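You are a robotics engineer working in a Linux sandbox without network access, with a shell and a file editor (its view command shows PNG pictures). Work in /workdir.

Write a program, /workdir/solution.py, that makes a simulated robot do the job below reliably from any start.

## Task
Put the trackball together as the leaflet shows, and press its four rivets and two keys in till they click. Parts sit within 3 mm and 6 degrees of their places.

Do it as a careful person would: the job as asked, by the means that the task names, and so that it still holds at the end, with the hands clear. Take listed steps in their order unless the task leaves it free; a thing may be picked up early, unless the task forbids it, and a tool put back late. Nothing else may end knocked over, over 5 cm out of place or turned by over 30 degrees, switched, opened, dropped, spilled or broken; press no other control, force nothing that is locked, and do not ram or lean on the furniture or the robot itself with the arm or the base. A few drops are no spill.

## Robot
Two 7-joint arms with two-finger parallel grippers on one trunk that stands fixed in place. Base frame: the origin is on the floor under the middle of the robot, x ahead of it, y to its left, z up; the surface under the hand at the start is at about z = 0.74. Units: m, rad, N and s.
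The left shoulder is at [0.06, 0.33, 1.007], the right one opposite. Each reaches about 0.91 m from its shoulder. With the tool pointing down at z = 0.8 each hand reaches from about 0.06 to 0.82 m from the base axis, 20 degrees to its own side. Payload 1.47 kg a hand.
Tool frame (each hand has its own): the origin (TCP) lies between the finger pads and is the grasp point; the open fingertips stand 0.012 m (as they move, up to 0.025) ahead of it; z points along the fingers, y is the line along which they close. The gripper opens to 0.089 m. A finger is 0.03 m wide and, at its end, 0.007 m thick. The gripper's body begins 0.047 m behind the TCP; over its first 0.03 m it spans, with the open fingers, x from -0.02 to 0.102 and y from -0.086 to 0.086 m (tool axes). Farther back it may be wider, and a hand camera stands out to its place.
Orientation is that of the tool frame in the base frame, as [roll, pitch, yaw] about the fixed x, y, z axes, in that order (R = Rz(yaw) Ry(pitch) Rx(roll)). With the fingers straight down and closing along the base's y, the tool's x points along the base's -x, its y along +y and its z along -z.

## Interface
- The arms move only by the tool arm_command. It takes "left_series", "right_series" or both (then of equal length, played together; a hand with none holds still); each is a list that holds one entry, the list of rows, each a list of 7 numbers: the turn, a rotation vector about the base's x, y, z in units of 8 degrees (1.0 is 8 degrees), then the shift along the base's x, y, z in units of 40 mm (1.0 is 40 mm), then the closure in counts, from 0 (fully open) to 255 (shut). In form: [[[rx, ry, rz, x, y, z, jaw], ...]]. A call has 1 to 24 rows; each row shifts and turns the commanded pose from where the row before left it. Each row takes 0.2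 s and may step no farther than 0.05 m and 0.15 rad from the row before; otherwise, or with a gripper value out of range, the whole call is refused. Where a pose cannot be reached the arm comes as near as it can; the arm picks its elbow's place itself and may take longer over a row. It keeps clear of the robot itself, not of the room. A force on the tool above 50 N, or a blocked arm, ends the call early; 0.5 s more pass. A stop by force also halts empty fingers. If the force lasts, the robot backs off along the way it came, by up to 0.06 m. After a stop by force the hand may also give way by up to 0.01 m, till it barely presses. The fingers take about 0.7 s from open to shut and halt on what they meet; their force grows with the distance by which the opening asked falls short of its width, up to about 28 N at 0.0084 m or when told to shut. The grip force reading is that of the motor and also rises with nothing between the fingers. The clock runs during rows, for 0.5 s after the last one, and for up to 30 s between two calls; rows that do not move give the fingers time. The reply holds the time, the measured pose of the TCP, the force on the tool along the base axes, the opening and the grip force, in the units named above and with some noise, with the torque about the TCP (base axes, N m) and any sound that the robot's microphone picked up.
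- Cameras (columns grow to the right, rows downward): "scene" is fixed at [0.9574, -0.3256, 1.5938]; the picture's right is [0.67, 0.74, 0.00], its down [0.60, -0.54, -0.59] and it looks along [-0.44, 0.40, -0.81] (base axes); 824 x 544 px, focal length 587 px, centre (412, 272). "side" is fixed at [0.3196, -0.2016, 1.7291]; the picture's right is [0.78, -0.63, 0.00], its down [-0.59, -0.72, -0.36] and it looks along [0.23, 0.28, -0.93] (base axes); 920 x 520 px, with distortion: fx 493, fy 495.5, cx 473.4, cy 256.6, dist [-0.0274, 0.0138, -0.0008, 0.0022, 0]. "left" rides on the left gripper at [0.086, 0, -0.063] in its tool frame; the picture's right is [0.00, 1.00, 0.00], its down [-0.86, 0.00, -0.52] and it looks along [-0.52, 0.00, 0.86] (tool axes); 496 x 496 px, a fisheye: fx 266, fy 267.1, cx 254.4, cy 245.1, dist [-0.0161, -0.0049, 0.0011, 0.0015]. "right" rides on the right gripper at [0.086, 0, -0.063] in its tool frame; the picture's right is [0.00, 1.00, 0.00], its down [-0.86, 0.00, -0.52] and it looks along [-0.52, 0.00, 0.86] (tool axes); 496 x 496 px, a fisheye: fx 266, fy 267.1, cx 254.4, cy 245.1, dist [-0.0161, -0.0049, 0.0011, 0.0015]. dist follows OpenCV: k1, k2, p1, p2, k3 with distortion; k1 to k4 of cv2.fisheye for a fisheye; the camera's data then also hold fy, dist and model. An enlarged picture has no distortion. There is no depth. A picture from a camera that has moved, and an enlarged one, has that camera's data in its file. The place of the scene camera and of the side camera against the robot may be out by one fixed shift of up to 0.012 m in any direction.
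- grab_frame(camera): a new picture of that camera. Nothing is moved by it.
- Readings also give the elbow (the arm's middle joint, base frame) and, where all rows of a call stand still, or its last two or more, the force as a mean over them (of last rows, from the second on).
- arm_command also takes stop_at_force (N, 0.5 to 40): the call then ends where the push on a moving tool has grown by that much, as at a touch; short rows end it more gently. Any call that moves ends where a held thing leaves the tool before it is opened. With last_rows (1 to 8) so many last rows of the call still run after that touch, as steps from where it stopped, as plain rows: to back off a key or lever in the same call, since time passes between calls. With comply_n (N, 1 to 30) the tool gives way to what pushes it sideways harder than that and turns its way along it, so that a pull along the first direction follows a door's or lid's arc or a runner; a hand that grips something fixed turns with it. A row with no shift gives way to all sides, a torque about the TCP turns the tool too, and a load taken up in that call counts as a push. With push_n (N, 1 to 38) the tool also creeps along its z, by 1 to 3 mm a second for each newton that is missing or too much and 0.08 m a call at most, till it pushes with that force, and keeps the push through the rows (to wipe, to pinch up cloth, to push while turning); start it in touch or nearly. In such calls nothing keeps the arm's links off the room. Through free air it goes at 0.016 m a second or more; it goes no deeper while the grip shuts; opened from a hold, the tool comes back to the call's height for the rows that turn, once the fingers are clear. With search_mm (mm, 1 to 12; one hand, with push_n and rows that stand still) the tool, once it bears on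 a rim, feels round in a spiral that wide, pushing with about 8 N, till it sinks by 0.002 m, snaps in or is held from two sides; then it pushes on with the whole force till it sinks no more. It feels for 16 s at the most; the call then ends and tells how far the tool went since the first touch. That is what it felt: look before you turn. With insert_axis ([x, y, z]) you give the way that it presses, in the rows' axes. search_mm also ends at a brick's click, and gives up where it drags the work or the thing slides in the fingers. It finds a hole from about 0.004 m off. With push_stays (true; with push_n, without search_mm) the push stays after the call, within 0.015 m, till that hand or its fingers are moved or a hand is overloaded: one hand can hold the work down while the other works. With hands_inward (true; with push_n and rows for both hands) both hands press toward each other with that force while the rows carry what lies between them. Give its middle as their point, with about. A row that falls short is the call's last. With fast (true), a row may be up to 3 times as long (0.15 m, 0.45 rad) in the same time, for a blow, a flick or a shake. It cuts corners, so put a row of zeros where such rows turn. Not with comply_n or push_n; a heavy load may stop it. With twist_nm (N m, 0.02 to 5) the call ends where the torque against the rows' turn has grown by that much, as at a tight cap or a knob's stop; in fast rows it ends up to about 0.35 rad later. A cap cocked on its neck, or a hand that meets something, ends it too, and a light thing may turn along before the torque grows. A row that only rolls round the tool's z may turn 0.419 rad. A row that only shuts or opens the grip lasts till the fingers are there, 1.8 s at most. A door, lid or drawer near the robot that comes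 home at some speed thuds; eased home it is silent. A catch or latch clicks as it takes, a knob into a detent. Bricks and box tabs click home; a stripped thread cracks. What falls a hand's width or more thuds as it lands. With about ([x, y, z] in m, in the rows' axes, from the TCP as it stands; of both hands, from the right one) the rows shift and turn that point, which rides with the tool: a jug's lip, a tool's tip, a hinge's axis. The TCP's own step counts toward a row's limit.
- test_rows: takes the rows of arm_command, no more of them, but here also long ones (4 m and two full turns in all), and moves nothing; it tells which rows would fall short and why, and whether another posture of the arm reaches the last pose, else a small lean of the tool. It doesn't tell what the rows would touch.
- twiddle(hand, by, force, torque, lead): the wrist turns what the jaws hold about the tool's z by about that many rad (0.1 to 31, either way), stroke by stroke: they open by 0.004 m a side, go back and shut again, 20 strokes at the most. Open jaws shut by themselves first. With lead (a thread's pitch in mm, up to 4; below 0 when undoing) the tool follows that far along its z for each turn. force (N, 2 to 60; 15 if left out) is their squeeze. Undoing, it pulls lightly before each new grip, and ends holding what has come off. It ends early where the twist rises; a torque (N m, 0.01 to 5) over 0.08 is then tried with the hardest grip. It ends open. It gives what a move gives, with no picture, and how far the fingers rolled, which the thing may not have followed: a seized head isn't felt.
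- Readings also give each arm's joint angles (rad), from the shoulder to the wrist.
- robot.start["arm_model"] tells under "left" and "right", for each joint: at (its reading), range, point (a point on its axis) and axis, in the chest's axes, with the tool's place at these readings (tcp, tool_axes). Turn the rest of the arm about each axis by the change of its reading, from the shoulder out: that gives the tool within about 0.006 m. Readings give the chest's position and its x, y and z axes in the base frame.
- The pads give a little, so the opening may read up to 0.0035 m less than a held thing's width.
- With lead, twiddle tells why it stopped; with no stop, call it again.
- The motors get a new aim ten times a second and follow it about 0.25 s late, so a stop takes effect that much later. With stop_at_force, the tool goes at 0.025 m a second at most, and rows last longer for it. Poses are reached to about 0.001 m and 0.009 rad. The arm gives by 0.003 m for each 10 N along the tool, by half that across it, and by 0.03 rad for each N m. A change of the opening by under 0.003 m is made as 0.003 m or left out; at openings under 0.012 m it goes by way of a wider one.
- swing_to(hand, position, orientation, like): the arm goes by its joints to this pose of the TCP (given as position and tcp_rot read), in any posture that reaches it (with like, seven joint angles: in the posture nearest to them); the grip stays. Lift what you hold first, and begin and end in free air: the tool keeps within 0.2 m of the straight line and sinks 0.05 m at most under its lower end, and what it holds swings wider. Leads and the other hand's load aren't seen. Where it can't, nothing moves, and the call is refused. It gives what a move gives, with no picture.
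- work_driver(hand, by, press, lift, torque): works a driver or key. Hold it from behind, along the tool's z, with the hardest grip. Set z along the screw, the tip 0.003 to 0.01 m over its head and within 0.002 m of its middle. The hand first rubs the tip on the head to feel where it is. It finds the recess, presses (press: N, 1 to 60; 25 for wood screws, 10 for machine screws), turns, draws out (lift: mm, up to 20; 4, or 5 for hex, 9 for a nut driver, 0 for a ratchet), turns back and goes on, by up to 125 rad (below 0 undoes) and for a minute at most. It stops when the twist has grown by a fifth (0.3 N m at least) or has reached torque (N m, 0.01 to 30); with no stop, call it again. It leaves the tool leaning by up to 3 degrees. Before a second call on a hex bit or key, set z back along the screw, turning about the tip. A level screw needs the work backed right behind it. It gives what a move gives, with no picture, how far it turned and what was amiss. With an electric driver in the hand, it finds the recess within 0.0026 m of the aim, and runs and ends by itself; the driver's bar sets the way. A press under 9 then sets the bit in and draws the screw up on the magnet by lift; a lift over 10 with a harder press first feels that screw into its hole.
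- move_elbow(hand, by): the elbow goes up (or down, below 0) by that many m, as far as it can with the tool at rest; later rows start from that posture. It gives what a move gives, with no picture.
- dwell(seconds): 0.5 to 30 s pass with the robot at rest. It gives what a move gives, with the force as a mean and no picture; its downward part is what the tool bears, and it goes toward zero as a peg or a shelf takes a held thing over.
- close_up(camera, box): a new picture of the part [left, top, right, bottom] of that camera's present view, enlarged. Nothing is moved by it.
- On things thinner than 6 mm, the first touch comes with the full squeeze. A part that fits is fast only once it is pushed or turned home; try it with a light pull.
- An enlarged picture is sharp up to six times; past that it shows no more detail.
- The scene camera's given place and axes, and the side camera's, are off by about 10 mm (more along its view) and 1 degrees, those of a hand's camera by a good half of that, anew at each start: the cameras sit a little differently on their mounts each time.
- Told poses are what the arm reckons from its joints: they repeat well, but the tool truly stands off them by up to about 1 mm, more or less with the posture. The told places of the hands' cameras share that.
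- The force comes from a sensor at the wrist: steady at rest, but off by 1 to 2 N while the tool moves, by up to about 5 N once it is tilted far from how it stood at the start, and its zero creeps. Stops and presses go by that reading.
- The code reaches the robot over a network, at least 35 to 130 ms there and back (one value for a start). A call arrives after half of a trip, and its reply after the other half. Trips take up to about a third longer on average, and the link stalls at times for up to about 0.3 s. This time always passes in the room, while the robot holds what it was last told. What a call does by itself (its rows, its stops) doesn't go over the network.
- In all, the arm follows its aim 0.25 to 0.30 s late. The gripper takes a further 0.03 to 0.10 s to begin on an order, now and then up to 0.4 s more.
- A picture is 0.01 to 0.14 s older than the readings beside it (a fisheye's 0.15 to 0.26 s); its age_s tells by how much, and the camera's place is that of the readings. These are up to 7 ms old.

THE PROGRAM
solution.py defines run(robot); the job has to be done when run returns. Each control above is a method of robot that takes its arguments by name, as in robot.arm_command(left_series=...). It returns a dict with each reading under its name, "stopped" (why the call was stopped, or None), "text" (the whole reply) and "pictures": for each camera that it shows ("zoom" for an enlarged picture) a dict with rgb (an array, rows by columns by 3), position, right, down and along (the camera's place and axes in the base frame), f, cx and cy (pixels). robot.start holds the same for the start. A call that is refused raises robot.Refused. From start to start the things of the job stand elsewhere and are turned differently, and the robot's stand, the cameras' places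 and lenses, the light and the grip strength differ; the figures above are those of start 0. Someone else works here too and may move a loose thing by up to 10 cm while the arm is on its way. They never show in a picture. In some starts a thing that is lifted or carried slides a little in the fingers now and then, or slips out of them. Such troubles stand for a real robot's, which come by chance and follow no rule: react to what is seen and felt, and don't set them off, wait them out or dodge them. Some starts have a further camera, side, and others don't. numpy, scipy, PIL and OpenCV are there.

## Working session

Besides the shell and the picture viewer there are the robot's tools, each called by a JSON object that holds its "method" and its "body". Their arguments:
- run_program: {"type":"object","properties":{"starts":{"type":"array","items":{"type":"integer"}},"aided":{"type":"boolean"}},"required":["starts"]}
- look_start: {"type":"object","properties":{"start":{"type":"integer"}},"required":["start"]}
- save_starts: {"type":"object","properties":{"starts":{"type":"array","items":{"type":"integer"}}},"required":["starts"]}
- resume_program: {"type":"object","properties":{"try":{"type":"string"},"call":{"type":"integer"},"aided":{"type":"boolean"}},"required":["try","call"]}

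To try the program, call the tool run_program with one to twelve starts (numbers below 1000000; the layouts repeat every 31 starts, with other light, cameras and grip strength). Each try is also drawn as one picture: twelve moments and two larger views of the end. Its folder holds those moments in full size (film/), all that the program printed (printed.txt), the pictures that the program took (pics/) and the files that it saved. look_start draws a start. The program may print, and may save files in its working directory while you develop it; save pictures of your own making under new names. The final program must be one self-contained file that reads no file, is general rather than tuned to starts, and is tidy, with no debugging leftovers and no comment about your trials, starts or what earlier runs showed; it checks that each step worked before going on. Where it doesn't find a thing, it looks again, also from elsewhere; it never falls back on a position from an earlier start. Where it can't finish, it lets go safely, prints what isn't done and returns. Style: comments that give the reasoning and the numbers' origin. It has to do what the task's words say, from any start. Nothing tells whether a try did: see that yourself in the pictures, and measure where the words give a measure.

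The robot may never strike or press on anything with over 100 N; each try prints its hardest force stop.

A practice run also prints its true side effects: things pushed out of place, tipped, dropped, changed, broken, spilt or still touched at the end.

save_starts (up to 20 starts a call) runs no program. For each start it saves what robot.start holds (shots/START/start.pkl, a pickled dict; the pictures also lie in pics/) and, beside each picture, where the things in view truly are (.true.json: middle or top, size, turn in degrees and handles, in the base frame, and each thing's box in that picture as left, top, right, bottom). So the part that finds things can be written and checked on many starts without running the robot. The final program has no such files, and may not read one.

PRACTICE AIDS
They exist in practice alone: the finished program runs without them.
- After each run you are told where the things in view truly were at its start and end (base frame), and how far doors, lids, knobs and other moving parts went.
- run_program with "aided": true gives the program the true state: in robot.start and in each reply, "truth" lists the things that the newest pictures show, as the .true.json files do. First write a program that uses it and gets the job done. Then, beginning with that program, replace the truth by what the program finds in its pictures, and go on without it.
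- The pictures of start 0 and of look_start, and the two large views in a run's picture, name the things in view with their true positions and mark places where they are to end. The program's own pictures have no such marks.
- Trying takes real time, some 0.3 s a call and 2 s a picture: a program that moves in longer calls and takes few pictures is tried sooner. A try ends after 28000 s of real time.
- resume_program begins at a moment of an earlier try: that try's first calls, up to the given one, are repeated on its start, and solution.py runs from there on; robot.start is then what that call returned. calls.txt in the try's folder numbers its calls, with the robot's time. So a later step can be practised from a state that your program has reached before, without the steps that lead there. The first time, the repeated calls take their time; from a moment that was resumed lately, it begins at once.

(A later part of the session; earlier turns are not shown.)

```bash
cd /workdir && cat src/k_cell.py
```

```text
# ----------------------------------------------------------------------------------------------
# The cell: both hands, what is known to lie where, and the ways to get about and look.
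# ----------------------------------------------------------------------------------------------

TABLE_MIDDLE, TABLE_HALF = np.array([-15.0, 0, 5]), (260, 500)      # where loose parts may lie
PARKED = np.array([-0.25, -0.8, 0, 2.46, 0, 1.49, -2.36])           # drawn in at its own side, the camera inward
DETOURS = ((-0.1, 0, 2.0, 0, 1.2), (0.25, 0, 1.25, 0, 1.3))         # the second to sixth joints: drawn in; held high


def housing_in(view, centre, reach, yaws):
    """How well and where a camera that is not yet calibrated shows the housing, its middle within `reach` of the
    centre. Such a camera misjudges distance by up to 15 mm, and the other hand's may err the other way."""
    poses = np.array([shift(z=centre[2] - 18 + z) @ turn(Z, yaw) for z in range(-24, 25, 12) for yaw in yaws])
    fits = [fit(HOUSING, T, [view], (6, 5, 4, 3, 2, 1.5, 1, 0.7, 0.7))
            for T in search(HOUSING, poses, [view], centre, reach, 1.5, tinted=False)[0][:5]]
    return max(((support(HOUSING, T, view, 0.5)[0], T) for T in fits), key=lambda result: result[0])


class Cell:
    def __init__(self, robot):
        readings = dict(robot.start)
        self.hands = [Hand(robot, side, readings) for side in ("left", "right")]
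        for hand, other in zip(self.hands, self.hands[::-1]):
            hand.neighbour = arm_balls(other, PARKED[None], OPENINGS[-1])[0]
        self.things, self.parked = [], []
        self.searches = 0                         # each new search looks from somewhat elsewhere

    def parts(self, name):
        return [thing for thing in self.things if thing.kind is KINDS[name]]

    def loose(self):
        return [thing for thing in self.things if thing.kind and thing.seat is None]

    def others(self, part):
        return [thing for thing in self.things if thing is not part]

    def way_to(self, hand, end):
        """The postures by which the arm gets to the posture `end` with its berth kept: directly if it can,
        else over one or two that are drawn in or held high. Failing that, the way with the most room."""
        start, things = hand.joints, self.others(hand.load)
        stops = [start, end] + [np.r_[swivel, shape, spin] for swivel in (0, 0.5, max(start[0], end[0]))
                                for shape in DETOURS for spin in (start[6], end[6])]

        @functools.cache
        def room(a, b):
            return np.min(arm_room(hand, np.linspace(stops[a], stops[b], 25), things, hand.gap), 0)

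        def legs(way):
            return (room(a, b).min() for a, b in itertools.pairwise(way))

        berth = min(BERTH, room(0, 1)[0], room(0, 1)[-1])
        ways = sorted(([0, *via, 1] for count in range(3) for via in itertools.permutations(range(2, len(stops)), count)),
                      key=lambda way: sum(1 + norm(stops[a] - stops[b]) for a, b in itertools.pairwise(way)))
        clear = (way for way in ways if all(least >= berth for least in legs(way)))
        return [stops[k] for k in (next(clear, None) or max(ways, key=lambda way: min(legs(way))))[1:]]

    def low_way(self, hand, T, posture):
        """Postures that carry a part in a straight line to over T, turning as the joints would on their way
        to the posture, and no higher than leaves room; None if the arm cannot follow such a line."""
        tips = apply(np.array([hand.tool, T]), 25 * Z[None])[:, 0]
        legs = int(max(norm(np.diff(tips[:, :2], axis=0)) / 70, np.abs(posture - hand.joints).max() / 0.7)) + 1
        q = np.linspace(hand.joints, posture, legs + 1)
        path = hand.base @ hand.arm.forward(q)[0]
        path[0], path[-1] = hand.tool, T
        path[:, :3, 3] = np.linspace(*tips, legs + 1) * (1, 1, 0) - 25 * path[:, :3, 2]
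        heights = np.maximum(np.r_[tips[0, 2], np.zeros(legs - 1), tips[1, 2]], LOW_Z)
        while heights.max() <= CRUISE_Z:
            way = path + heights[:, None, None] * (shift(z=1) - np.eye(4))
            q, reached = hand.arm.solve(inv(hand.base) @ way, q, 20, range(1, legs))
            arm, body = arm_room(hand, np.vstack(np.linspace(q[:-1], q[1:], 7)), self.others(hand.load), hand.gap)
            tight = ((arm < BERTH) | (body < BERTH / 2)).reshape(7, legs)
            cramped = np.r_[tight[:4].any(0), False] | np.r_[False, tight[3:].any(0)] | ~reached
            if not cramped.any():
                return q if np.abs(np.diff(q, axis=0)).max() < 1.5 and hand.arm.off_stops(q) > 0.1 else None
            heights[cramped] += 8
        return None

    def carry(self, hand, T, posture):
        """Brings the held part over T, low and by short legs if it can: a part that slips then drops gently
        and stays where it can be picked up again. The posture is that for cruising height."""
        self.leave_to(hand)
        postures = self.low_way(hand, T, posture)
        if postures is None:
            return self.travel(hand, raised(T), posture)
        hand.move(hand.base @ hand.arm.forward(postures[:1])[0][0], speed=60)
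        for posture in postures[1:]:
            hand.swing(posture)

    def fly(self, hand, T, posture):
        self.leave_to(hand)
        self.travel(hand, T, posture)

    def leave_to(self, hand):
        """Gets the other hand out of the way."""
        for other in self.hands:
            if other is not hand:
                self.park(other)
        self.parked = [other for other in self.hands if other is not hand]

    def travel(self, hand, T, posture):
        """Straight up to cruising height, then by the joints to T."""
        if self.things and raised(hand.tool)[2, 3] > hand.tool[2, 3] + 5:
            hand.move(raised(hand.tool))
        for stop in self.way_to(hand, posture)[:-1]:
            hand.swing(stop)
        hand.swing(posture, T)

    def park(self, hand):
        if hand not in self.parked:
            self.travel(hand, None, PARKED)
            self.parked.append(hand)

    def view_from(self, hand, eye, aim, heading, points, tile):
        """A view of the points with the camera at the eye, or as near to it as the arm reaches."""
        toward = unit(apply(hand.base, hand.arm.shoulder * (1, 0.6, 1)) - eye) * (1, 1, 0)
        for back, aside in itertools.product(range(0, 400, 25), (0, 25)):
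            T = viewpoint(eye + back * toward, aim, heading + aside)
            postures = hand.postures(T)[:1] if hand.spare_reach(T) > 15 else []
            if len(postures) and np.min(arm_room(hand, postures, self.things, hand.gap)) > BERTH:
                self.fly(hand, T, postures[0])
                hand.settle(0.8)
                return hand.look(points, tile)
        raise Trouble(f"the {hand.side} camera cannot be brought to look there")

    def find_housing(self):
        """Sets up the kit's frame. Until then that is the base's, in which the board's top is at 750."""
        hand, right = self.hands
        # The right elbow may lean toward the wall, and would swing farther out if it were not set upright first.
        seed = np.r_[right.joints[:6], 0][None]
        right.swing(np.r_[right.arm.solve(right.arm.forward(seed)[0], seed)[0][0, :6], right.joints[6]])
        for x, y in ((640, 0), (640, 200), (640, -200), (480, 0)):
            view = self.view_from(hand, np.array([x - 170, y / 2 + 80, 1140]), (x, y, 750), 215, square((x, y, 750), 200), 0.95)
            quality, T = housing_in(view, np.array([x, y, 768.0]), 170, range(0, 360, 4))
            if quality > 0.55:
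                for hand in self.hands:
                    hand.base = inv(shift(z=T[2, 3]) @ level(T))
                self.things = [Thing(solid, np.eye(4)) for solid in (HOUSING, BOARD, FIXTURES)]
                return
        raise Trouble("the housing was not found")

    def variation(self):
        """By how many mm a panorama's viewpoints, or degrees those round a place, are moved aside this time."""
        return (0, 45, -45, 22, -22)[self.searches % 5]

    def panorama(self, hand):
        """Views of the hand's half of the table, the housing included, from four sides."""
        side, views = np.array([1, hand.sign, 1]), []
        area = side * [(x, y, 0) for x in (-235, 225) for y in (-90, 440)]
        for eye, aim, heading in (((-240, 170, 360), (-60, 170, 0), 155), ((-70, 380, 350), (-20, 150, 0), 80),
                                  ((60, 190, 390), (-20, 160, 0), 5), ((-60, -30, 350), (-20, 110, 0), -40)):
            eye = side * eye + self.variation() * unit(np.cross(side * aim - side * eye, Z))
            views.append(self.view_from(hand, eye, side * aim, hand.sign * heading, area, 0.75))
        return views

    def calibrate(self, hand, views):
        """Finds how the hand's camera truly sits and where this arm has the housing, from the housing's
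        look in the views, and corrects the views."""
        seen = []
        for view in views:
            quality, T = housing_in(view, 18 * Z, 70, range(-4, 5, 2))
            if quality > 0.55:
                seen.append((view.told, inv(view.T) @ T))
        if len(seen) < 3:
            raise Trouble(f"the {hand.side} camera could not be calibrated")

        def misfit(x):
            # A view places the housing to 0.3 mm and 0.002 rad; the board is level; the mount is off by some 6 mm
            # and 0.012 rad, and by more along its view.
            base, mount = nudge(hand.base, x[:6]), nudge(np.eye(4), x[6:])
            gaps = [gap_between(np.eye(4), base @ told @ mount @ housing) for told, housing in seen]
            return np.r_[np.ravel(gaps / np.repeat([0.3, 0.002], 3)), x[3:5] / 0.002, x[6:9] / (6, 6, 12), x[9:] / 0.012]

        x = least_squares(misfit, np.zeros(12), x_scale="jac").x
        before, hand.base, hand.mount = hand.base, nudge(hand.base, x[:6]), nudge(np.eye(4), x[6:])
        for view in views:
            view.T = hand.base @ view.told @ hand.mount
            view.screens = [(solid, hand.base @ inv(before) @ T) for solid, T in view.screens]

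    def survey(self):
        """Calibrates both hands and finds everything on the table."""
        if not self.things:
            self.find_housing()
        views = []
        for hand in self.hands:
            own = self.panorama(hand)
            self.calibrate(hand, own)
            hand.gain = np.median([balance(view) for view in own], 0)
            views += own
        self.things += find_tray(views) + find_leaflet(views)
        self.take_stock(views, TABLE_MIDDLE, TABLE_HALF)

    def take_stock(self, views, centre, half):
        """Forgets the loose parts within `half` of the centre that the views do not clearly show where
        they were, and looks there for all that are missing."""
        for part in self.loose():
            screens = screens_of(self.others(part))
            showing = [view for view in views if view.shows(square(part.middle, 8), screens).all()]
            if showing and (np.abs(part.middle - centre)[:2] < half).all():
                if match(part.solid, part.T, showing, screens) < max(0.8 * part.quality, SURE):
                    self.things.remove(part)
        for kind in KINDS.values():
            if len(self.parts(kind.name)) < kind.count:
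                self.things += find(kind, kind.count - len(self.parts(kind.name)), views, self.things, centre, half)

    def views_round(self, hand, place, half, headings):
        """Views of all within `half` mm of the place, from about 25 degrees off the vertical."""
        return [self.view_from(hand, place + half * turn(Z, heading)[:3, :3] @ (1, 0, 2.2), place, heading, square(place, half), 2)
                for heading in hand.sign * np.array(headings)]

    def look_round(self, place):
        """Takes stock within 130 mm of the place, which is farther than anyone else moves a part, and of
        the whole table if a part is still missing or doubtful."""
        place = np.clip(place, TABLE_MIDDLE - (*TABLE_HALF, 0), TABLE_MIDDLE + (*TABLE_HALF, 0))
        hand = min(self.hands, key=lambda hand: norm(apply(hand.base, hand.arm.shoulder) - place))
        self.take_stock(self.views_round(hand, place, 130, self.variation() + np.array([120, 35, -50, -140])), place, (130, 130))
        for part in self.loose():
            part.inspected |= np.abs(part.middle - place)[:2].max() < 130
        if sum(thing.seat is not None or thing.quality > SURE for thing in self.things if thing.kind) < len(STEPS):
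            self.take_stock([view for hand in self.hands for view in self.panorama(hand)], TABLE_MIDDLE, TABLE_HALF)
        self.searches += 1
```

{"method": "run_program", "body": {"starts": [124,129,131,132,133,134,136,137,142,143,144,145]}}

```text
start 124: the program ran to its end; ended at 1375 s after 846 calls; force stops 0; side effects: none; picture: runs/040_start124/film.png
truly, at the start (base frame, m): encoder roller middle [0.609, 0.23, 0.76], turned 129.0 degrees; encoder roller middle [0.496, 0.08, 0.76], turned 46.0 degrees; idler roller middle [0.402, 0.176, 0.748], turned -35.0 degrees; optical sensor middle [0.552, 0.308, 0.766], turned 116.0 degrees; optical sensor middle [0.488, 0.296, 0.766], turned -100.0 degrees; click switch middle [0.408, -0.046, 0.75], turned 105.0 degrees; click switch middle [0.765, 0.273, 0.75], turned -31.0 degrees; yellow ball middle [0.628, 0.115, 0.779], turned 12.0 degrees; trackball cover middle [0.639, -0.18, 0.766], turned 6.0 degrees; push rivet middle [0.505, -0.12, 0.757], turned -86.0 degrees; push rivet middle [0.504, -0.278, 0.757], turned -119.0 degrees; push rivet middle [0.517, -0.325, 0.757], turned -52.0 degrees; push rivet middle [0.483, -0.363, 0.745], turned -111.0 degrees; click key middle [0.602, -0.338, 0.757], turned -139.0 degrees; click key middle [0.528, -0.365, 0.75], turned 11.0 degrees; trackball kit board middle [0.595, -0.01, 0.752], turned -90.0 degrees
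truly, at the end (base frame, m): encoder roller middle [0.625, 0.016, 0.774], turned -180.0 degrees; encoder roller middle [0.658, -0.017, 0.774], turned -90.0 degrees; idler roller middle [0.608, -0.035, 0.774], turned -45.0 degrees; optical sensor middle [0.605, 0.032, 0.773], turned 1.0 degrees; optical sensor middle [0.673, -0.036, 0.773], turned -90.0 degrees; click switch middle [0.569, -0.04, 0.78], turned 90.0 degrees; click switch middle [0.569, 0.02, 0.78], turned -90.0 degrees; yellow ball middle [0.628, -0.014, 0.792], turned 119.0 degrees; trackball cover middle [0.621, -0.01, 0.79], turned -90.0 degrees; push rivet middle [0.681, -0.073, 0.804], turned -64.0 degrees; push rivet middle [0.681, 0.053, 0.804], turned 86.0 degrees; push rivet middle [0.559, 0.053, 0.804], turned 170.0 degrees; push rivet middle [0.559, -0.073, 0.804], turned -146.0 degrees; click key middle [0.57, 0.02, 0.805], turned 90.0 degrees; click key middle [0.57, -0.04, 0.805], turned 90.0 degrees
Step 15, put in the key: no key is to be seen.
Step 15, put in the key: no key is to be seen.
The trackball is together, and its rivets and keys have clicked.

start 129: the program ran to its end; ended at 1414 s after 777 calls; force stops 0; side effects: none; picture: runs/040_start129/film.png
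truly, at the start (base frame, m): encoder roller middle [0.604, 0.141, 0.76], turned 108.0 degrees; encoder roller middle [0.542, 0.187, 0.755], turned 7.0 degrees; idler roller middle [0.571, 0.302, 0.758], turned -79.0 degrees; optical sensor middle [0.602, 0.028, 0.766], turned -33.0 degrees; optical sensor middle [0.858, 0.286, 0.756], turned 59.0 degrees; click switch middle [0.607, 0.218, 0.76], turned 170.0 degrees; click switch middle [0.835, 0.202, 0.76], turned 9.0 degrees; yellow ball middle [0.721, 0.317, 0.779], turned -67.0 degrees; trackball cover middle [0.75, -0.165, 0.766], turned -90.0 degrees; push rivet middle [0.589, -0.109, 0.757], turned -8.0 degrees; push rivet middle [0.64, -0.071, 0.757], turned -152.0 degrees; push rivet middle [0.606, -0.189, 0.757], turned -54.0 degrees; push rivet middle [0.604, -0.05, 0.757], turned 178.0 degrees; click key middle [0.742, -0.301, 0.753], turned 14.0 degrees; click key middle [0.586, -0.304, 0.753], turned 17.0 degrees; trackball kit board middle [0.695, 0.04, 0.752], turned -90.0 degrees
truly, at the end (base frame, m): encoder roller middle [0.758, 0.033, 0.774], turned -90.0 degrees; encoder roller middle [0.725, 0.066, 0.774], turned -179.0 degrees; idler roller middle [0.707, 0.016, 0.774], turned 135.0 degrees; optical sensor middle [0.774, 0.013, 0.773], turned -90.0 degrees; optical sensor middle [0.705, 0.081, 0.773], turned -1.0 degrees; click switch middle [0.67, 0.01, 0.78], turned 90.0 degrees; click switch middle [0.669, 0.071, 0.78], turned -90.0 degrees; yellow ball middle [0.728, 0.036, 0.792], turned 109.0 degrees; trackball cover middle [0.721, 0.04, 0.79], turned -90.0 degrees; push rivet middle [0.659, -0.023, 0.804], turned -146.0 degrees; push rivet middle [0.781, -0.023, 0.804],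 turned -115.0 degrees; push rivet middle [0.659, 0.103, 0.804], turned 124.0 degrees; push rivet middle [0.781, 0.103, 0.804], turned -160.0 degrees; click key middle [0.67, 0.07, 0.805], turned -90.0 degrees; click key middle [0.67, 0.01, 0.805], turned -90.0 degrees
Step 15, put in the key: the key is not where it was.
Step 15, put in the key: the key is not rightly in the fingers.
The trackball is together, and its rivets and keys have clicked.

start 131: the program ran to its end; ended at 1119 s after 681 calls; force stops 0; side effects: none; picture: runs/040_start131/film.png
truly, at the start (base frame, m): encoder roller middle [0.562, 0.105, 0.76], turned 35.0 degrees; encoder roller middle [0.647, 0.194, 0.76], turned -118.0 degrees; idler roller middle [0.56, 0.28, 0.748], turned 178.0 degrees; optical sensor middle [0.557, 0.051, 0.766], turned -104.0 degrees; optical sensor middle [0.671, 0.043, 0.766], turned 160.0 degrees; click switch middle [0.651, 0.097, 0.76], turned 55.0 degrees; click switch middle [0.548, 0.198, 0.76], turned 69.0 degrees; yellow ball middle [0.827, 0.227, 0.769], turned -81.0 degrees; trackball cover middle [0.7, -0.265, 0.766], turned -90.0 degrees; push rivet middle [0.57, -0.42, 0.746], turned -174.0 degrees; push rivet middle [0.506, -0.406, 0.747], turned 41.0 degrees; push rivet middle [0.621, -0.424, 0.745], turned -148.0 degrees; push rivet middle [0.537, -0.181, 0.757], turned -27.0 degrees; click key middle [0.546, -0.301, 0.76], turned 60.0 degrees; click key middle [0.64, -0.378, 0.76], turned 55.0 degrees; trackball kit board middle [0.645, -0.06, 0.752], turned -90.0 degrees
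truly, at the end (base frame, m): encoder roller middle [0.708, -0.067, 0.774], turned -90.0 degrees; encoder roller middle [0.675, -0.034, 0.774], turned -180.0 degrees; idler roller middle [0.657, -0.084, 0.774], turned 135.0 degrees; optical sensor middle [0.723, -0.087, 0.773], turned -90.0 degrees; optical sensor middle [0.656, -0.019, 0.773], turned 0.0 degrees; click switch middle [0.619, -0.029, 0.78], turned 90.0 degrees; click switch middle [0.619, -0.09, 0.78], turned -90.0 degrees; yellow ball middle [0.678, -0.064, 0.792], turned 106.0 degrees; trackball cover middle [0.671, -0.059, 0.79], turned -90.0 degrees; push rivet middle [0.731, -0.123, 0.804], turned -162.0 degrees; push rivet middle [0.609, 0.003, 0.804], turned 64.0 degrees; push rivet middle [0.731, 0.003, 0.804], turned -155.0 degrees; push rivet middle [0.609, -0.123, 0.804], turned -107.0 degrees; click key middle [0.62, -0.09, 0.805], turned 90.0 degrees; click key middle [0.62, -0.03, 0.805], turned -90.0 degrees
Step 15, put in the key: the key is not where it was.
The trackball is together, and its rivets and keys have clicked.

start 132: the program ran to its end; ended at 1662 s after 913 calls; force stops 0; side effects: none; picture: runs/040_start132/film.png
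truly, at the start (base frame, m): encoder roller middle [0.603, 0.204, 0.76], turned -87.0 degrees; encoder roller middle [0.698, 0.043, 0.755], turned -169.0 degrees; idler roller middle [0.459, 0.337, 0.748], turned -73.0 degrees; optical sensor middle [0.72, 0.213, 0.747], turned -73.0 degrees; optical sensor middle [0.72, 0.255, 0.756], turned -130.0 degrees; click switch middle [0.411, 0.269, 0.76], turned -2.0 degrees; click switch middle [0.437, 0.143, 0.76], turned -34.0 degrees; yellow ball middle [0.396, -0.098, 0.779], turned 21.0 degrees; trackball cover middle [0.617, -0.2, 0.766], turned -29.0 degrees; push rivet middle [0.49, -0.149, 0.761], turned -90.0 degrees; push rivet middle [0.462, -0.222, 0.757], turned 50.0 degrees; push rivet middle [0.499, -0.342, 0.746], turned -70.0 degrees; push rivet middle [0.46, -0.103, 0.757], turned 6.0 degrees; click key middle [0.439, -0.28, 0.76], turned 3.0 degrees; click key middle [0.468, -0.368, 0.75], turned 109.0 degrees; trackball housing middle [0.57, -0.01, 0.777], turned -90.0 degrees
truly, at the end (base frame, m): encoder roller middle [0.608, -0.018, 0.774], turned -90.0 degrees; encoder roller middle [0.575, 0.016, 0.774], turned -180.0 degrees; idler roller middle [0.557, -0.034, 0.774], turned 135.0 degrees; optical sensor middle [0.555, 0.031, 0.773], turned 0.0 degrees; optical sensor middle [0.623, -0.037, 0.773], turned -90.0 degrees; click switch middle [0.519, -0.039, 0.78], turned -90.0 degrees; click switch middle [0.52, 0.02, 0.78], turned -90.0 degrees; yellow ball middle [0.578, -0.014, 0.792], turned 171.0 degrees; trackball cover middle [0.571, -0.01, 0.79], turned -90.0 degrees; push rivet middle [0.509, -0.073, 0.804], turned -86.0 degrees; push rivet middle [0.631, 0.053, 0.804],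 turned -26.0 degrees; push rivet middle [0.631, -0.073, 0.804], turned -163.0 degrees; push rivet middle [0.509, 0.053, 0.804], turned 145.0 degrees; click key middle [0.52, -0.04, 0.805], turned 90.0 degrees; click key middle [0.52, 0.02, 0.805], turned -90.0 degrees
Step 5, put in the sensor: the left arm did not get there (stopped (left hand): the held thing left the tool; 
Step 5, put in the sensor: the sensor is not rightly in the fingers.
Step 9, put in the cover: the hand met something on its way down.
Step 9, put in the cover: the right arm did not get there (stopped (right hand): the held thing left the tool;
Step 11, put in the rivet: not in its place: rivet.
Step 12, put in the rivet: the hand met something on its way down.
Step 13, put in the rivet: the right arm did not get there (stopped (right hand): the held thing left the tool
The trackball is together, and its rivets and keys have clicked.

start 133: the program ran to its end; ended at 1519 s after 899 calls; force stops 0; side effects: none; picture: runs/040_start133/film.png
truly, at the start (base frame, m): encoder roller middle [0.599, 0.431, 0.75], turned 46.0 degrees; encoder roller middle [0.658, 0.272, 0.76], turned -164.0 degrees; idler roller middle [0.504, 0.165, 0.748], turned 97.0 degrees; optical sensor middle [0.745, 0.275, 0.766], turned 86.0 degrees; optical sensor middle [0.824, 0.174, 0.766], turned 53.0 degrees; click switch middle [0.825, 0.348, 0.76], turned -79.0 degrees; click switch middle [0.595, 0.276, 0.76], turned -7.0 degrees; yellow ball middle [0.519, 0.022, 0.769], turned -6.0 degrees; trackball cover middle [0.777, -0.111, 0.766], turned 91.0 degrees; push rivet middle [0.594, -0.2, 0.757], turned -172.0 degrees; push rivet middle [0.601, -0.148, 0.757], turned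 -41.0 degrees; push rivet middle [0.722, -0.248, 0.745], turned -42.0 degrees; push rivet middle [0.674, -0.254, 0.745], turned -87.0 degrees; click key middle [0.585, -0.08, 0.76], turned -90.0 degrees; click key middle [0.603, -0.006, 0.76], turned -158.0 degrees; trackball kit board middle [0.695, 0.09, 0.752], turned -90.0 degrees
truly, at the end (base frame, m): encoder roller middle [0.725, 0.116, 0.774], turned -180.0 degrees; encoder roller middle [0.758, 0.082, 0.774], turned -90.0 degrees; idler roller middle [0.708, 0.065, 0.774], turned -45.0 degrees; optical sensor middle [0.705, 0.131, 0.773], turned 0.0 degrees; optical sensor middle [0.774, 0.063, 0.773], turned -90.0 degrees; click switch middle [0.669, 0.121, 0.78], turned -90.0 degrees; click switch middle [0.669, 0.06, 0.78], turned -90.0 degrees; yellow ball middle [0.728, 0.086, 0.792], turned -155.0 degrees; trackball cover middle [0.721, 0.09, 0.79], turned -90.0 degrees; push rivet middle [0.781, 0.027, 0.804], turned -155.0 degrees; push rivet middle [0.659, 0.153, 0.804], turned 146.0 degrees; push rivet middle [0.781, 0.153, 0.804], turned -95.0 degrees; push rivet middle [0.659, 0.027, 0.804], turned -146.0 degrees; click key middle [0.67, 0.12, 0.805], turned -90.0 degrees; click key middle [0.67, 0.06, 0.805], turned 90.0 degrees
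Step 2, put in the encoder: the left arm did not get there (stopped (left hand): the held thing left the tool;
Step 9, put in the cover: the cover is not rightly in the fingers.
Step 9, put in the cover: the hand met something on its way down.
Step 12, put in the rivet: the rivet is not rightly in the fingers.
The trackball is together, and its rivets and keys have clicked.

start 134: the program ran to its end; ended at 1273 s after 713 calls; force stops 0; side effects: none; picture: runs/040_start134/film.png
truly, at the start (base frame, m): encoder roller middle [0.549, 0.264, 0.756], turned 104.0 degrees; encoder roller middle [0.486, -0.008, 0.756], turned 173.0 degrees; idler roller middle [0.614, 0.277, 0.748], turned 152.0 degrees; optical sensor middle [0.54, 0.169, 0.766], turned 60.0 degrees; optical sensor middle [0.738, 0.101, 0.766], turned -13.0 degrees; click switch middle [0.803, 0.088, 0.75], turned -89.0 degrees; click switch middle [0.468, 0.057, 0.75], turned 105.0 degrees; yellow ball middle [0.547, -0.092, 0.779], turned -100.0 degrees; trackball cover middle [0.7, -0.265, 0.766], turned -90.0 degrees; push rivet middle [0.588, -0.421, 0.745], turned 110.0 degrees; push rivet middle [0.583, -0.166, 0.757], turned 10.0 degrees; push rivet middle [0.665, -0.386, 0.75], turned -89.0 degrees; push rivet middle [0.54, -0.397, 0.746], turned 19.0 degrees; click key middle [0.554, -0.208, 0.76], turned -7.0 degrees; click key middle [0.541, -0.265, 0.76], turned -18.0 degrees; trackball kit board middle [0.645, -0.06, 0.752], turned -90.0 degrees
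truly, at the end (base frame, m): encoder roller middle [0.675, -0.034, 0.774], turned -180.0 degrees; encoder roller middle [0.708, -0.067, 0.774], turned -90.0 degrees; idler roller middle [0.657, -0.084, 0.774], turned 135.0 degrees; optical sensor middle [0.723, -0.087, 0.773], turned -90.0 degrees; optical sensor middle [0.655, -0.018, 0.773], turned -1.0 degrees; click switch middle [0.619, -0.029, 0.78], turned 90.0 degrees; click switch middle [0.619, -0.09, 0.78], turned 91.0 degrees; yellow ball middle [0.678, -0.064, 0.792], turned 51.0 degrees; trackball cover middle [0.671, -0.06, 0.79], turned -90.0 degrees; push rivet middle [0.609, 0.003, 0.804], turned 168.0 degrees; push rivet middle [0.731, 0.003, 0.804], turned -168.0 degrees; push rivet middle [0.731, -0.123, 0.804], turned -80.0 degrees; push rivet middle [0.609, -0.123, 0.804], turned -163.0 degrees; click key middle [0.62, -0.03, 0.805], turned 90.0 degrees; click key middle [0.62, -0.09, 0.805], turned 90.0 degrees
Step 2, put in the encoder: the encoder is not rightly in the fingers.
The trackball is together, and its rivets and keys have clicked.

start 136: the program ran to its end; ended at 1567 s after 878 calls; force stops 0; side effects: none; picture: runs/040_start136/film.png
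truly, at the start (base frame, m): encoder roller middle [0.707, 0.327, 0.75], turned -167.0 degrees; encoder roller middle [0.44, -0.061, 0.756], turned -142.0 degrees; idler roller middle [0.73, 0.25, 0.758], turned -141.0 degrees; optical sensor middle [0.476, 0.206, 0.766], turned 4.0 degrees; optical sensor middle [0.762, 0.145, 0.756], turned -85.0 degrees; click switch middle [0.433, 0.203, 0.75], turned -44.0 degrees; click switch middle [0.395, -0.012, 0.75], turned 94.0 degrees; yellow ball middle [0.472, 0.106, 0.779], turned 81.0 degrees; trackball cover middle [0.654, -0.24, 0.766], turned -105.0 degrees; push rivet middle [0.516, -0.258, 0.757], turned 37.0 degrees; push rivet middle [0.705, -0.119, 0.757], turned -105.0 degrees; push rivet middle [0.626, -0.114, 0.757], turned -26.0 degrees; push rivet middle [0.484, -0.204, 0.757], turned 25.0 degrees; click key middle [0.489, -0.315, 0.76], turned -151.0 degrees; click key middle [0.485, -0.25, 0.76], turned -90.0 degrees; trackball housing middle [0.62, -0.01, 0.777], turned -90.0 degrees
truly, at the end (base frame, m): encoder roller middle [0.625, 0.016, 0.774], turned -180.0 degrees; encoder roller middle [0.658, -0.017, 0.774], turned -90.0 degrees; idler roller middle [0.608, -0.035, 0.774], turned 135.0 degrees; optical sensor middle [0.673, -0.037, 0.773], turned -90.0 degrees; optical sensor middle [0.606, 0.031, 0.773], turned 0.0 degrees; click switch middle [0.569, 0.021, 0.78], turned -90.0 degrees; click switch middle [0.569, -0.04, 0.78], turned 90.0 degrees; yellow ball middle [0.628, -0.014, 0.792], turned -160.0 degrees; trackball cover middle [0.621, -0.01, 0.79], turned -90.0 degrees; push rivet middle [0.681, 0.053, 0.804], turned -146.0 degrees; push rivet middle [0.559, 0.053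, 0.804], turned 176.0 degrees; push rivet middle [0.559, -0.073, 0.804], turned -147.0 degrees; push rivet middle [0.681, -0.073, 0.804], turned -86.0 degrees; click key middle [0.57, -0.04, 0.805], turned -90.0 degrees; click key middle [0.57, 0.02, 0.805], turned 90.0 degrees
Step 2, put in the encoder: the encoder is not rightly in the fingers.
Step 2, put in the encoder: the encoder is not rightly in the fingers.
Step 7, put in the switch: the switch is not rightly in the fingers.
Step 7, put in the switch: the switch is not rightly in the fingers.
Step 7, put in the switch: the switch is not where it was.
The trackball is together, and its rivets and keys have clicked.

start 137: the program ran to its end; ended at 1359 s after 791 calls; force stops 0; side effects: none; picture: runs/040_start137/film.png
truly, at the start (base frame, m): encoder roller middle [0.55, 0.033, 0.76], turned 1.0 degrees; encoder roller middle [0.546, 0.093, 0.76], turned 111.0 degrees; idler roller middle [0.522, 0.186, 0.758], turned 50.0 degrees; optical sensor middle [0.503, 0.248, 0.766], turned -121.0 degrees; optical sensor middle [0.755, 0.132, 0.766], turned 101.0 degrees; click switch middle [0.663, 0.219, 0.76], turned -58.0 degrees; click switch middle [0.667, 0.104, 0.76], turned -2.0 degrees; yellow ball middle [0.518, -0.065, 0.779], turned 13.0 degrees; trackball cover middle [0.7, -0.265, 0.766], turned -90.0 degrees; push rivet middle [0.698, -0.366, 0.757], turned -19.0 degrees; push rivet middle [0.583, -0.401, 0.745], turned -173.0 degrees; push rivet middle [0.733, -0.155, 0.757], turned 179.0 degrees; push rivet middle [0.533, -0.4, 0.746], turned 22.0 degrees; click key middle [0.544, -0.179, 0.76], turned 125.0 degrees; click key middle [0.535, -0.3, 0.76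], turned -90.0 degrees; trackball kit board middle [0.645, -0.06, 0.752], turned -90.0 degrees
truly, at the end (base frame, m): encoder roller middle [0.708, -0.067, 0.774], turned -91.0 degrees; encoder roller middle [0.675, -0.034, 0.774], turned -179.0 degrees; idler roller middle [0.657, -0.084, 0.774], turned -45.0 degrees; optical sensor middle [0.723, -0.087, 0.773], turned -90.0 degrees; optical sensor middle [0.656, -0.019, 0.773], turned 1.0 degrees; click switch middle [0.62, -0.09, 0.78], turned -91.0 degrees; click switch middle [0.619, -0.03, 0.78], turned -91.0 degrees; yellow ball middle [0.678, -0.064, 0.792], turned 162.0 degrees; trackball cover middle [0.671, -0.059, 0.79], turned -90.0 degrees; push rivet middle [0.609, 0.003, 0.804], turned 165.0 degrees; push rivet middle [0.731, 0.003, 0.804], turned -172.0 degrees; push rivet middle [0.731, -0.123, 0.804], turned -79.0 degrees; push rivet middle [0.609, -0.123, 0.804], turned -151.0 degrees; click key middle [0.62, -0.029, 0.805], turned -90.0 degrees; click key middle [0.62, -0.089, 0.805], turned -90.0 degrees
Step 5, put in the sensor: the left arm did not get there (stopped (left hand): the held thing left the tool; 
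Step 12, put in the rivet: the rivet would not go in as it was held.
The trackball is together, and its rivets and keys have clicked.

start 142: the program ran to its end; ended at 1547 s after 832 calls; force stops 0; side effects: none; picture: runs/040_start142/film.png
truly, at the start (base frame, m): encoder roller middle [0.548, 0.164, 0.757], turned -29.0 degrees; encoder roller middle [0.874, 0.38, 0.75], turned -77.0 degrees; idler roller middle [0.734, 0.236, 0.758], turned -154.0 degrees; optical sensor middle [0.806, 0.426, 0.751], turned 103.0 degrees; optical sensor middle [0.507, 0.288, 0.747], turned -90.0 degrees; click switch middle [0.675, 0.3, 0.76], turned -146.0 degrees; click switch middle [0.523, 0.085, 0.75], turned -147.0 degrees; yellow ball middle [0.56, 0.394, 0.779], turned 132.0 degrees; trackball cover middle [0.75, -0.115, 0.766], turned -90.0 degrees; push rivet middle [0.595, -0.081, 0.757], turned -74.0 degrees; push rivet middle [0.678, -0.274, 0.745], turned -73.0 degrees; push rivet middle [0.713, -0.248, 0.751], turned -120.0 degrees; push rivet middle [0.593, -0.207, 0.757], turned 4.0 degrees; click key middle [0.593, -0.122, 0.76], turned -61.0 degrees; click key middle [0.588, -0.013, 0.76], turned -74.0 degrees; trackball kit board middle [0.695, 0.09, 0.752], turned -90.0 degrees
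truly, at the end (base frame, m): encoder roller middle [0.758, 0.083, 0.774], turned -90.0 degrees; encoder roller middle [0.725, 0.115, 0.774], turned -180.0 degrees; idler roller middle [0.708, 0.065, 0.774], turned -45.0 degrees; optical sensor middle [0.705, 0.131, 0.773], turned 0.0 degrees; optical sensor middle [0.774, 0.063, 0.773], turned -90.0 degrees; click switch middle [0.669, 0.119, 0.78], turned 90.0 degrees; click switch middle [0.669, 0.06, 0.78], turned 90.0 degrees; yellow ball middle [0.728, 0.086, 0.792], turned -64.0 degrees; trackball cover middle [0.721, 0.09, 0.79], turned -90.0 degrees; push rivet middle [0.781, 0.153, 0.804], turned -170.0 degrees; push rivet middle [0.659, 0.027, 0.804], turned -146.0 degrees; push rivet middle [0.781, 0.027, 0.804], turned -101.0 degrees; push rivet middle [0.659, 0.153, 0.804], turned 146.0 degrees; click key middle [0.67, 0.12, 0.805], turned 90.0 degrees; click key middle [0.67, 0.06, 0.805], turned -90.0 degrees
Step 5, put in the sensor: the sensor is not rightly in the fingers.
The trackball is together, and its rivets and keys have clicked.

start 143: the program ran to its end; ended at 4959 s after 2827 calls; force stops 0; side effects: none; picture: runs/040_start143/film.png
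truly, at the start (base frame, m): encoder roller middle [0.433, 0.218, 0.756], turned 178.0 degrees; encoder roller middle [0.515, 0.24, 0.76], turned 89.0 degrees; idler roller middle [0.619, 0.167, 0.758], turned 105.0 degrees; optical sensor middle [0.475, 0.048, 0.766], turned 121.0 degrees; optical sensor middle [0.655, 0.346, 0.766], turned -46.0 degrees; click switch middle [0.45, 0.34, 0.76], turned -73.0 degrees; click switch middle [0.619, 0.232, 0.76], turned 135.0 degrees; yellow ball middle [0.447, 0.132, 0.779], turned -27.0 degrees; trackball cover middle [0.667, -0.167, 0.766], turned 3.0 degrees; push rivet middle [0.495, -0.15, 0.757], turned 79.0 degrees; push rivet middle [0.679, -0.063, 0.757], turned -151.0 degrees; push rivet middle [0.61, -0.3, 0.745], turned 147.0 degrees; push rivet middle [0.647, -0.272, 0.757], turned -177.0 degrees; click key middle [0.493, -0.103, 0.76], turned -32.0 degrees; click key middle [0.507, -0.299, 0.75], turned -144.0 degrees; trackball housing middle [0.62, 0.04, 0.777], turned -90.0 degrees
truly, at the end (base frame, m): encoder roller middle [0.659, 0.032, 0.774], turned -89.0 degrees; encoder roller middle [0.626, 0.064, 0.774], turned -179.0 degrees; idler roller middle [0.609, 0.014, 0.774], turned -44.0 degrees; optical sensor middle [0.676, 0.013, 0.773], turned -89.0 degrees; optical sensor middle [0.606, 0.08, 0.773], turned 1.0 degrees; click switch middle [0.57, 0.068, 0.78], turned 92.0 degrees; click switch middle [0.571, 0.008, 0.78], turned 91.0 degrees; yellow ball middle [0.63, 0.035, 0.792], turned 96.0 degrees; trackball cover middle [0.622, 0.038, 0.79], turned -89.0 degrees; push rivet middle [0.56, 0.101, 0.804], turned 147.0 degrees; push rivet middle [0.682, 0.103, 0.804], turned -147.0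 degrees; push rivet middle [0.562, -0.025, 0.804], turned -108.0 degrees; push rivet middle [0.684, -0.023, 0.804], turned -54.0 degrees; click key middle [0.572, 0.008, 0.805], turned 91.0 degrees; click key middle [0.571, 0.068, 0.805], turned -89.0 degrees
Step 1, put in the encoder: the encoder would not go in as it was held.
Step 1, put in the encoder: the encoder would not go in as it was held.
Step 1, put in the encoder: the encoder would not go in as it was held.
Step 1, put in the encoder: the encoder would not go in as it was held.
Step 2, put in the encoder: the encoder is not where it was.
Step 3, put in the idler: the idler would not go in as it was held.
Step 3, put in the idler: the idler would not go in as it was held.
Step 3, put in the idler: the idler would not go in as it was held.
Step 4, put in the sensor: the sensor is not where it was.
Step 6, put in the switch: the switch would not go in as it was held.
Step 6, put in the switch: the switch would not go in as it was held.
Step 6, put in the switch: the switch would not go in as it was held.
Step 6, put in the switch: the switch would not go in as it was held.
Step 7, put in the switch: the switch is not where it was.
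Step 7, put in the switch: the switch is not where it was.
Step 7, put in the switch: the switch would not go in as it was held.
Step 7, put in the switch: the hand met something on its way down.
Step 7, put in the switch: the switch is not where it was.
Step 13, put in the rivet: the rivet is not where it was.
Step 15, put in the key: the key is not where it was.
The trackball is together, and its rivets and keys have clicked.

start 144: the program ran to its end; ended at 1097 s after 677 calls; force stops 0; side effects: none; picture: runs/040_start144/film.png
truly, at the start (base frame, m): encoder roller middle [0.479, 0.351, 0.76], turned 164.0 degrees; encoder roller middle [0.57, 0.367, 0.756], turned 124.0 degrees; idler roller middle [0.701, 0.301, 0.754], turned 11.0 degrees; optical sensor middle [0.359, 0.155, 0.756], turned -86.0 degrees; optical sensor middle [0.436, 0.171, 0.766], turned -140.0 degrees; click switch middle [0.654, 0.353, 0.76], turned -67.0 degrees; click switch middle [0.475, 0.003, 0.76], turned -83.0 degrees; yellow ball middle [0.422, 0.009, 0.779], turned 172.0 degrees; trackball cover middle [0.6, -0.165, 0.766], turned -90.0 degrees; push rivet middle [0.49, -0.099, 0.761], turned -90.0 degrees; push rivet middle [0.519, -0.131, 0.757], turned 2.0 degrees; push rivet middle [0.438, -0.293, 0.746], turned 86.0 degrees; push rivet middle [0.489, -0.309, 0.747], turned -27.0 degrees; click key middle [0.435, -0.13, 0.76], turned -90.0 degrees; click key middle [0.456, -0.224, 0.76], turned 157.0 degrees; trackball housing middle [0.57, 0.04, 0.777], turned -90.0 degrees
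truly, at the end (base frame, m): encoder roller middle [0.607, 0.033, 0.774], turned -91.0 degrees; encoder roller middle [0.575, 0.066, 0.774], turned -180.0 degrees; idler roller middle [0.557, 0.016, 0.774], turned 135.0 degrees; optical sensor middle [0.623, 0.013, 0.773], turned -90.0 degrees; optical sensor middle [0.555, 0.081, 0.773], turned -1.0 degrees; click switch middle [0.519, 0.01, 0.78], turned -90.0 degrees; click switch middle [0.519, 0.07, 0.78], turned 90.0 degrees; yellow ball middle [0.578, 0.036, 0.792], turned 127.0 degrees; trackball cover middle [0.571, 0.04, 0.79], turned -90.0 degrees; push rivet middle [0.509, -0.023, 0.804], turned -78.0 degrees; push rivet middle [0.631, 0.103, 0.804], turned 85.0 degrees; push rivet middle [0.509, 0.103, 0.804], turned 151.0 degrees; push rivet middle [0.631, -0.023, 0.804], turned 80.0 degrees; click key middle [0.52, 0.01, 0.805], turned -90.0 degrees; click key middle [0.519, 0.07, 0.805], turned -90.0 degrees
The trackball is together, and its rivets and keys have clicked.

start 145: the program ran to its end; ended at 1425 s after 785 calls; force stops 0; side effects: none; picture: runs/040_start145/film.png
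truly, at the start (base frame, m): encoder roller middle [0.404, 0.212, 0.751], turned 40.0 degrees; encoder roller middle [0.496, 0.272, 0.76], turned -120.0 degrees; idler roller middle [0.412, 0.086, 0.748], turned -176.0 degrees; optical sensor middle [0.472, 0.348, 0.766], turned 150.0 degrees; optical sensor middle [0.498, 0.063, 0.766], turned 147.0 degrees; click switch middle [0.723, 0.059, 0.76], turned 15.0 degrees; click switch middle [0.476, 0.174, 0.76], turned 172.0 degrees; yellow ball middle [0.599, 0.318, 0.779], turned 162.0 degrees; trackball cover middle [0.65, -0.165, 0.766], turned -90.0 degrees; push rivet middle [0.495, -0.066, 0.757], turned -89.0 degrees; push rivet middle [0.479, -0.245, 0.757], turned -131.0 degrees; push rivet middle [0.644, -0.068, 0.757], turned -123.0 degrees; push rivet middle [0.615, -0.264, 0.757], turned -62.0 degrees; click key middle [0.485, -0.13, 0.76], turned -90.0 degrees; click key middle [0.527, -0.297, 0.75], turned 79.0 degrees; trackball housing middle [0.62, 0.04, 0.777], turned -90.0 degrees
truly, at the end (base frame, m): encoder roller middle [0.658, 0.032, 0.774], turned -90.0 degrees; encoder roller middle [0.625, 0.066, 0.774], turned -179.0 degrees; idler roller middle [0.608, 0.015, 0.774], turned -45.0 degrees; optical sensor middle [0.674, 0.014, 0.773], turned -90.0 degrees; optical sensor middle [0.605, 0.082, 0.773], turned 1.0 degrees; click switch middle [0.569, 0.071, 0.78], turned -90.0 degrees; click switch middle [0.569, 0.01, 0.78], turned 90.0 degrees; yellow ball middle [0.628, 0.036, 0.792], turned -108.0 degrees; trackball cover middle [0.621, 0.04, 0.79], turned -90.0 degrees; push rivet middle [0.681, 0.103, 0.804], turned 35.0 degrees; push rivet middle [0.559, 0.103, 0.804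], turned 169.0 degrees; push rivet middle [0.681, -0.023, 0.804], turned -87.0 degrees; push rivet middle [0.559, -0.023, 0.804], turned -123.0 degrees; click key middle [0.57, 0.07, 0.805], turned -90.0 degrees; click key middle [0.57, 0.01, 0.805], turned 90.0 degrees
Step 12, put in the rivet: the right arm did not get there (stopped (right hand): the held thing left the tool
Step 13, put in the rivet: the rivet is not rightly in the fingers.
Step 14, put in the key: not in its place: key.
The trackball is together, and its rivets and keys have clicked.
```

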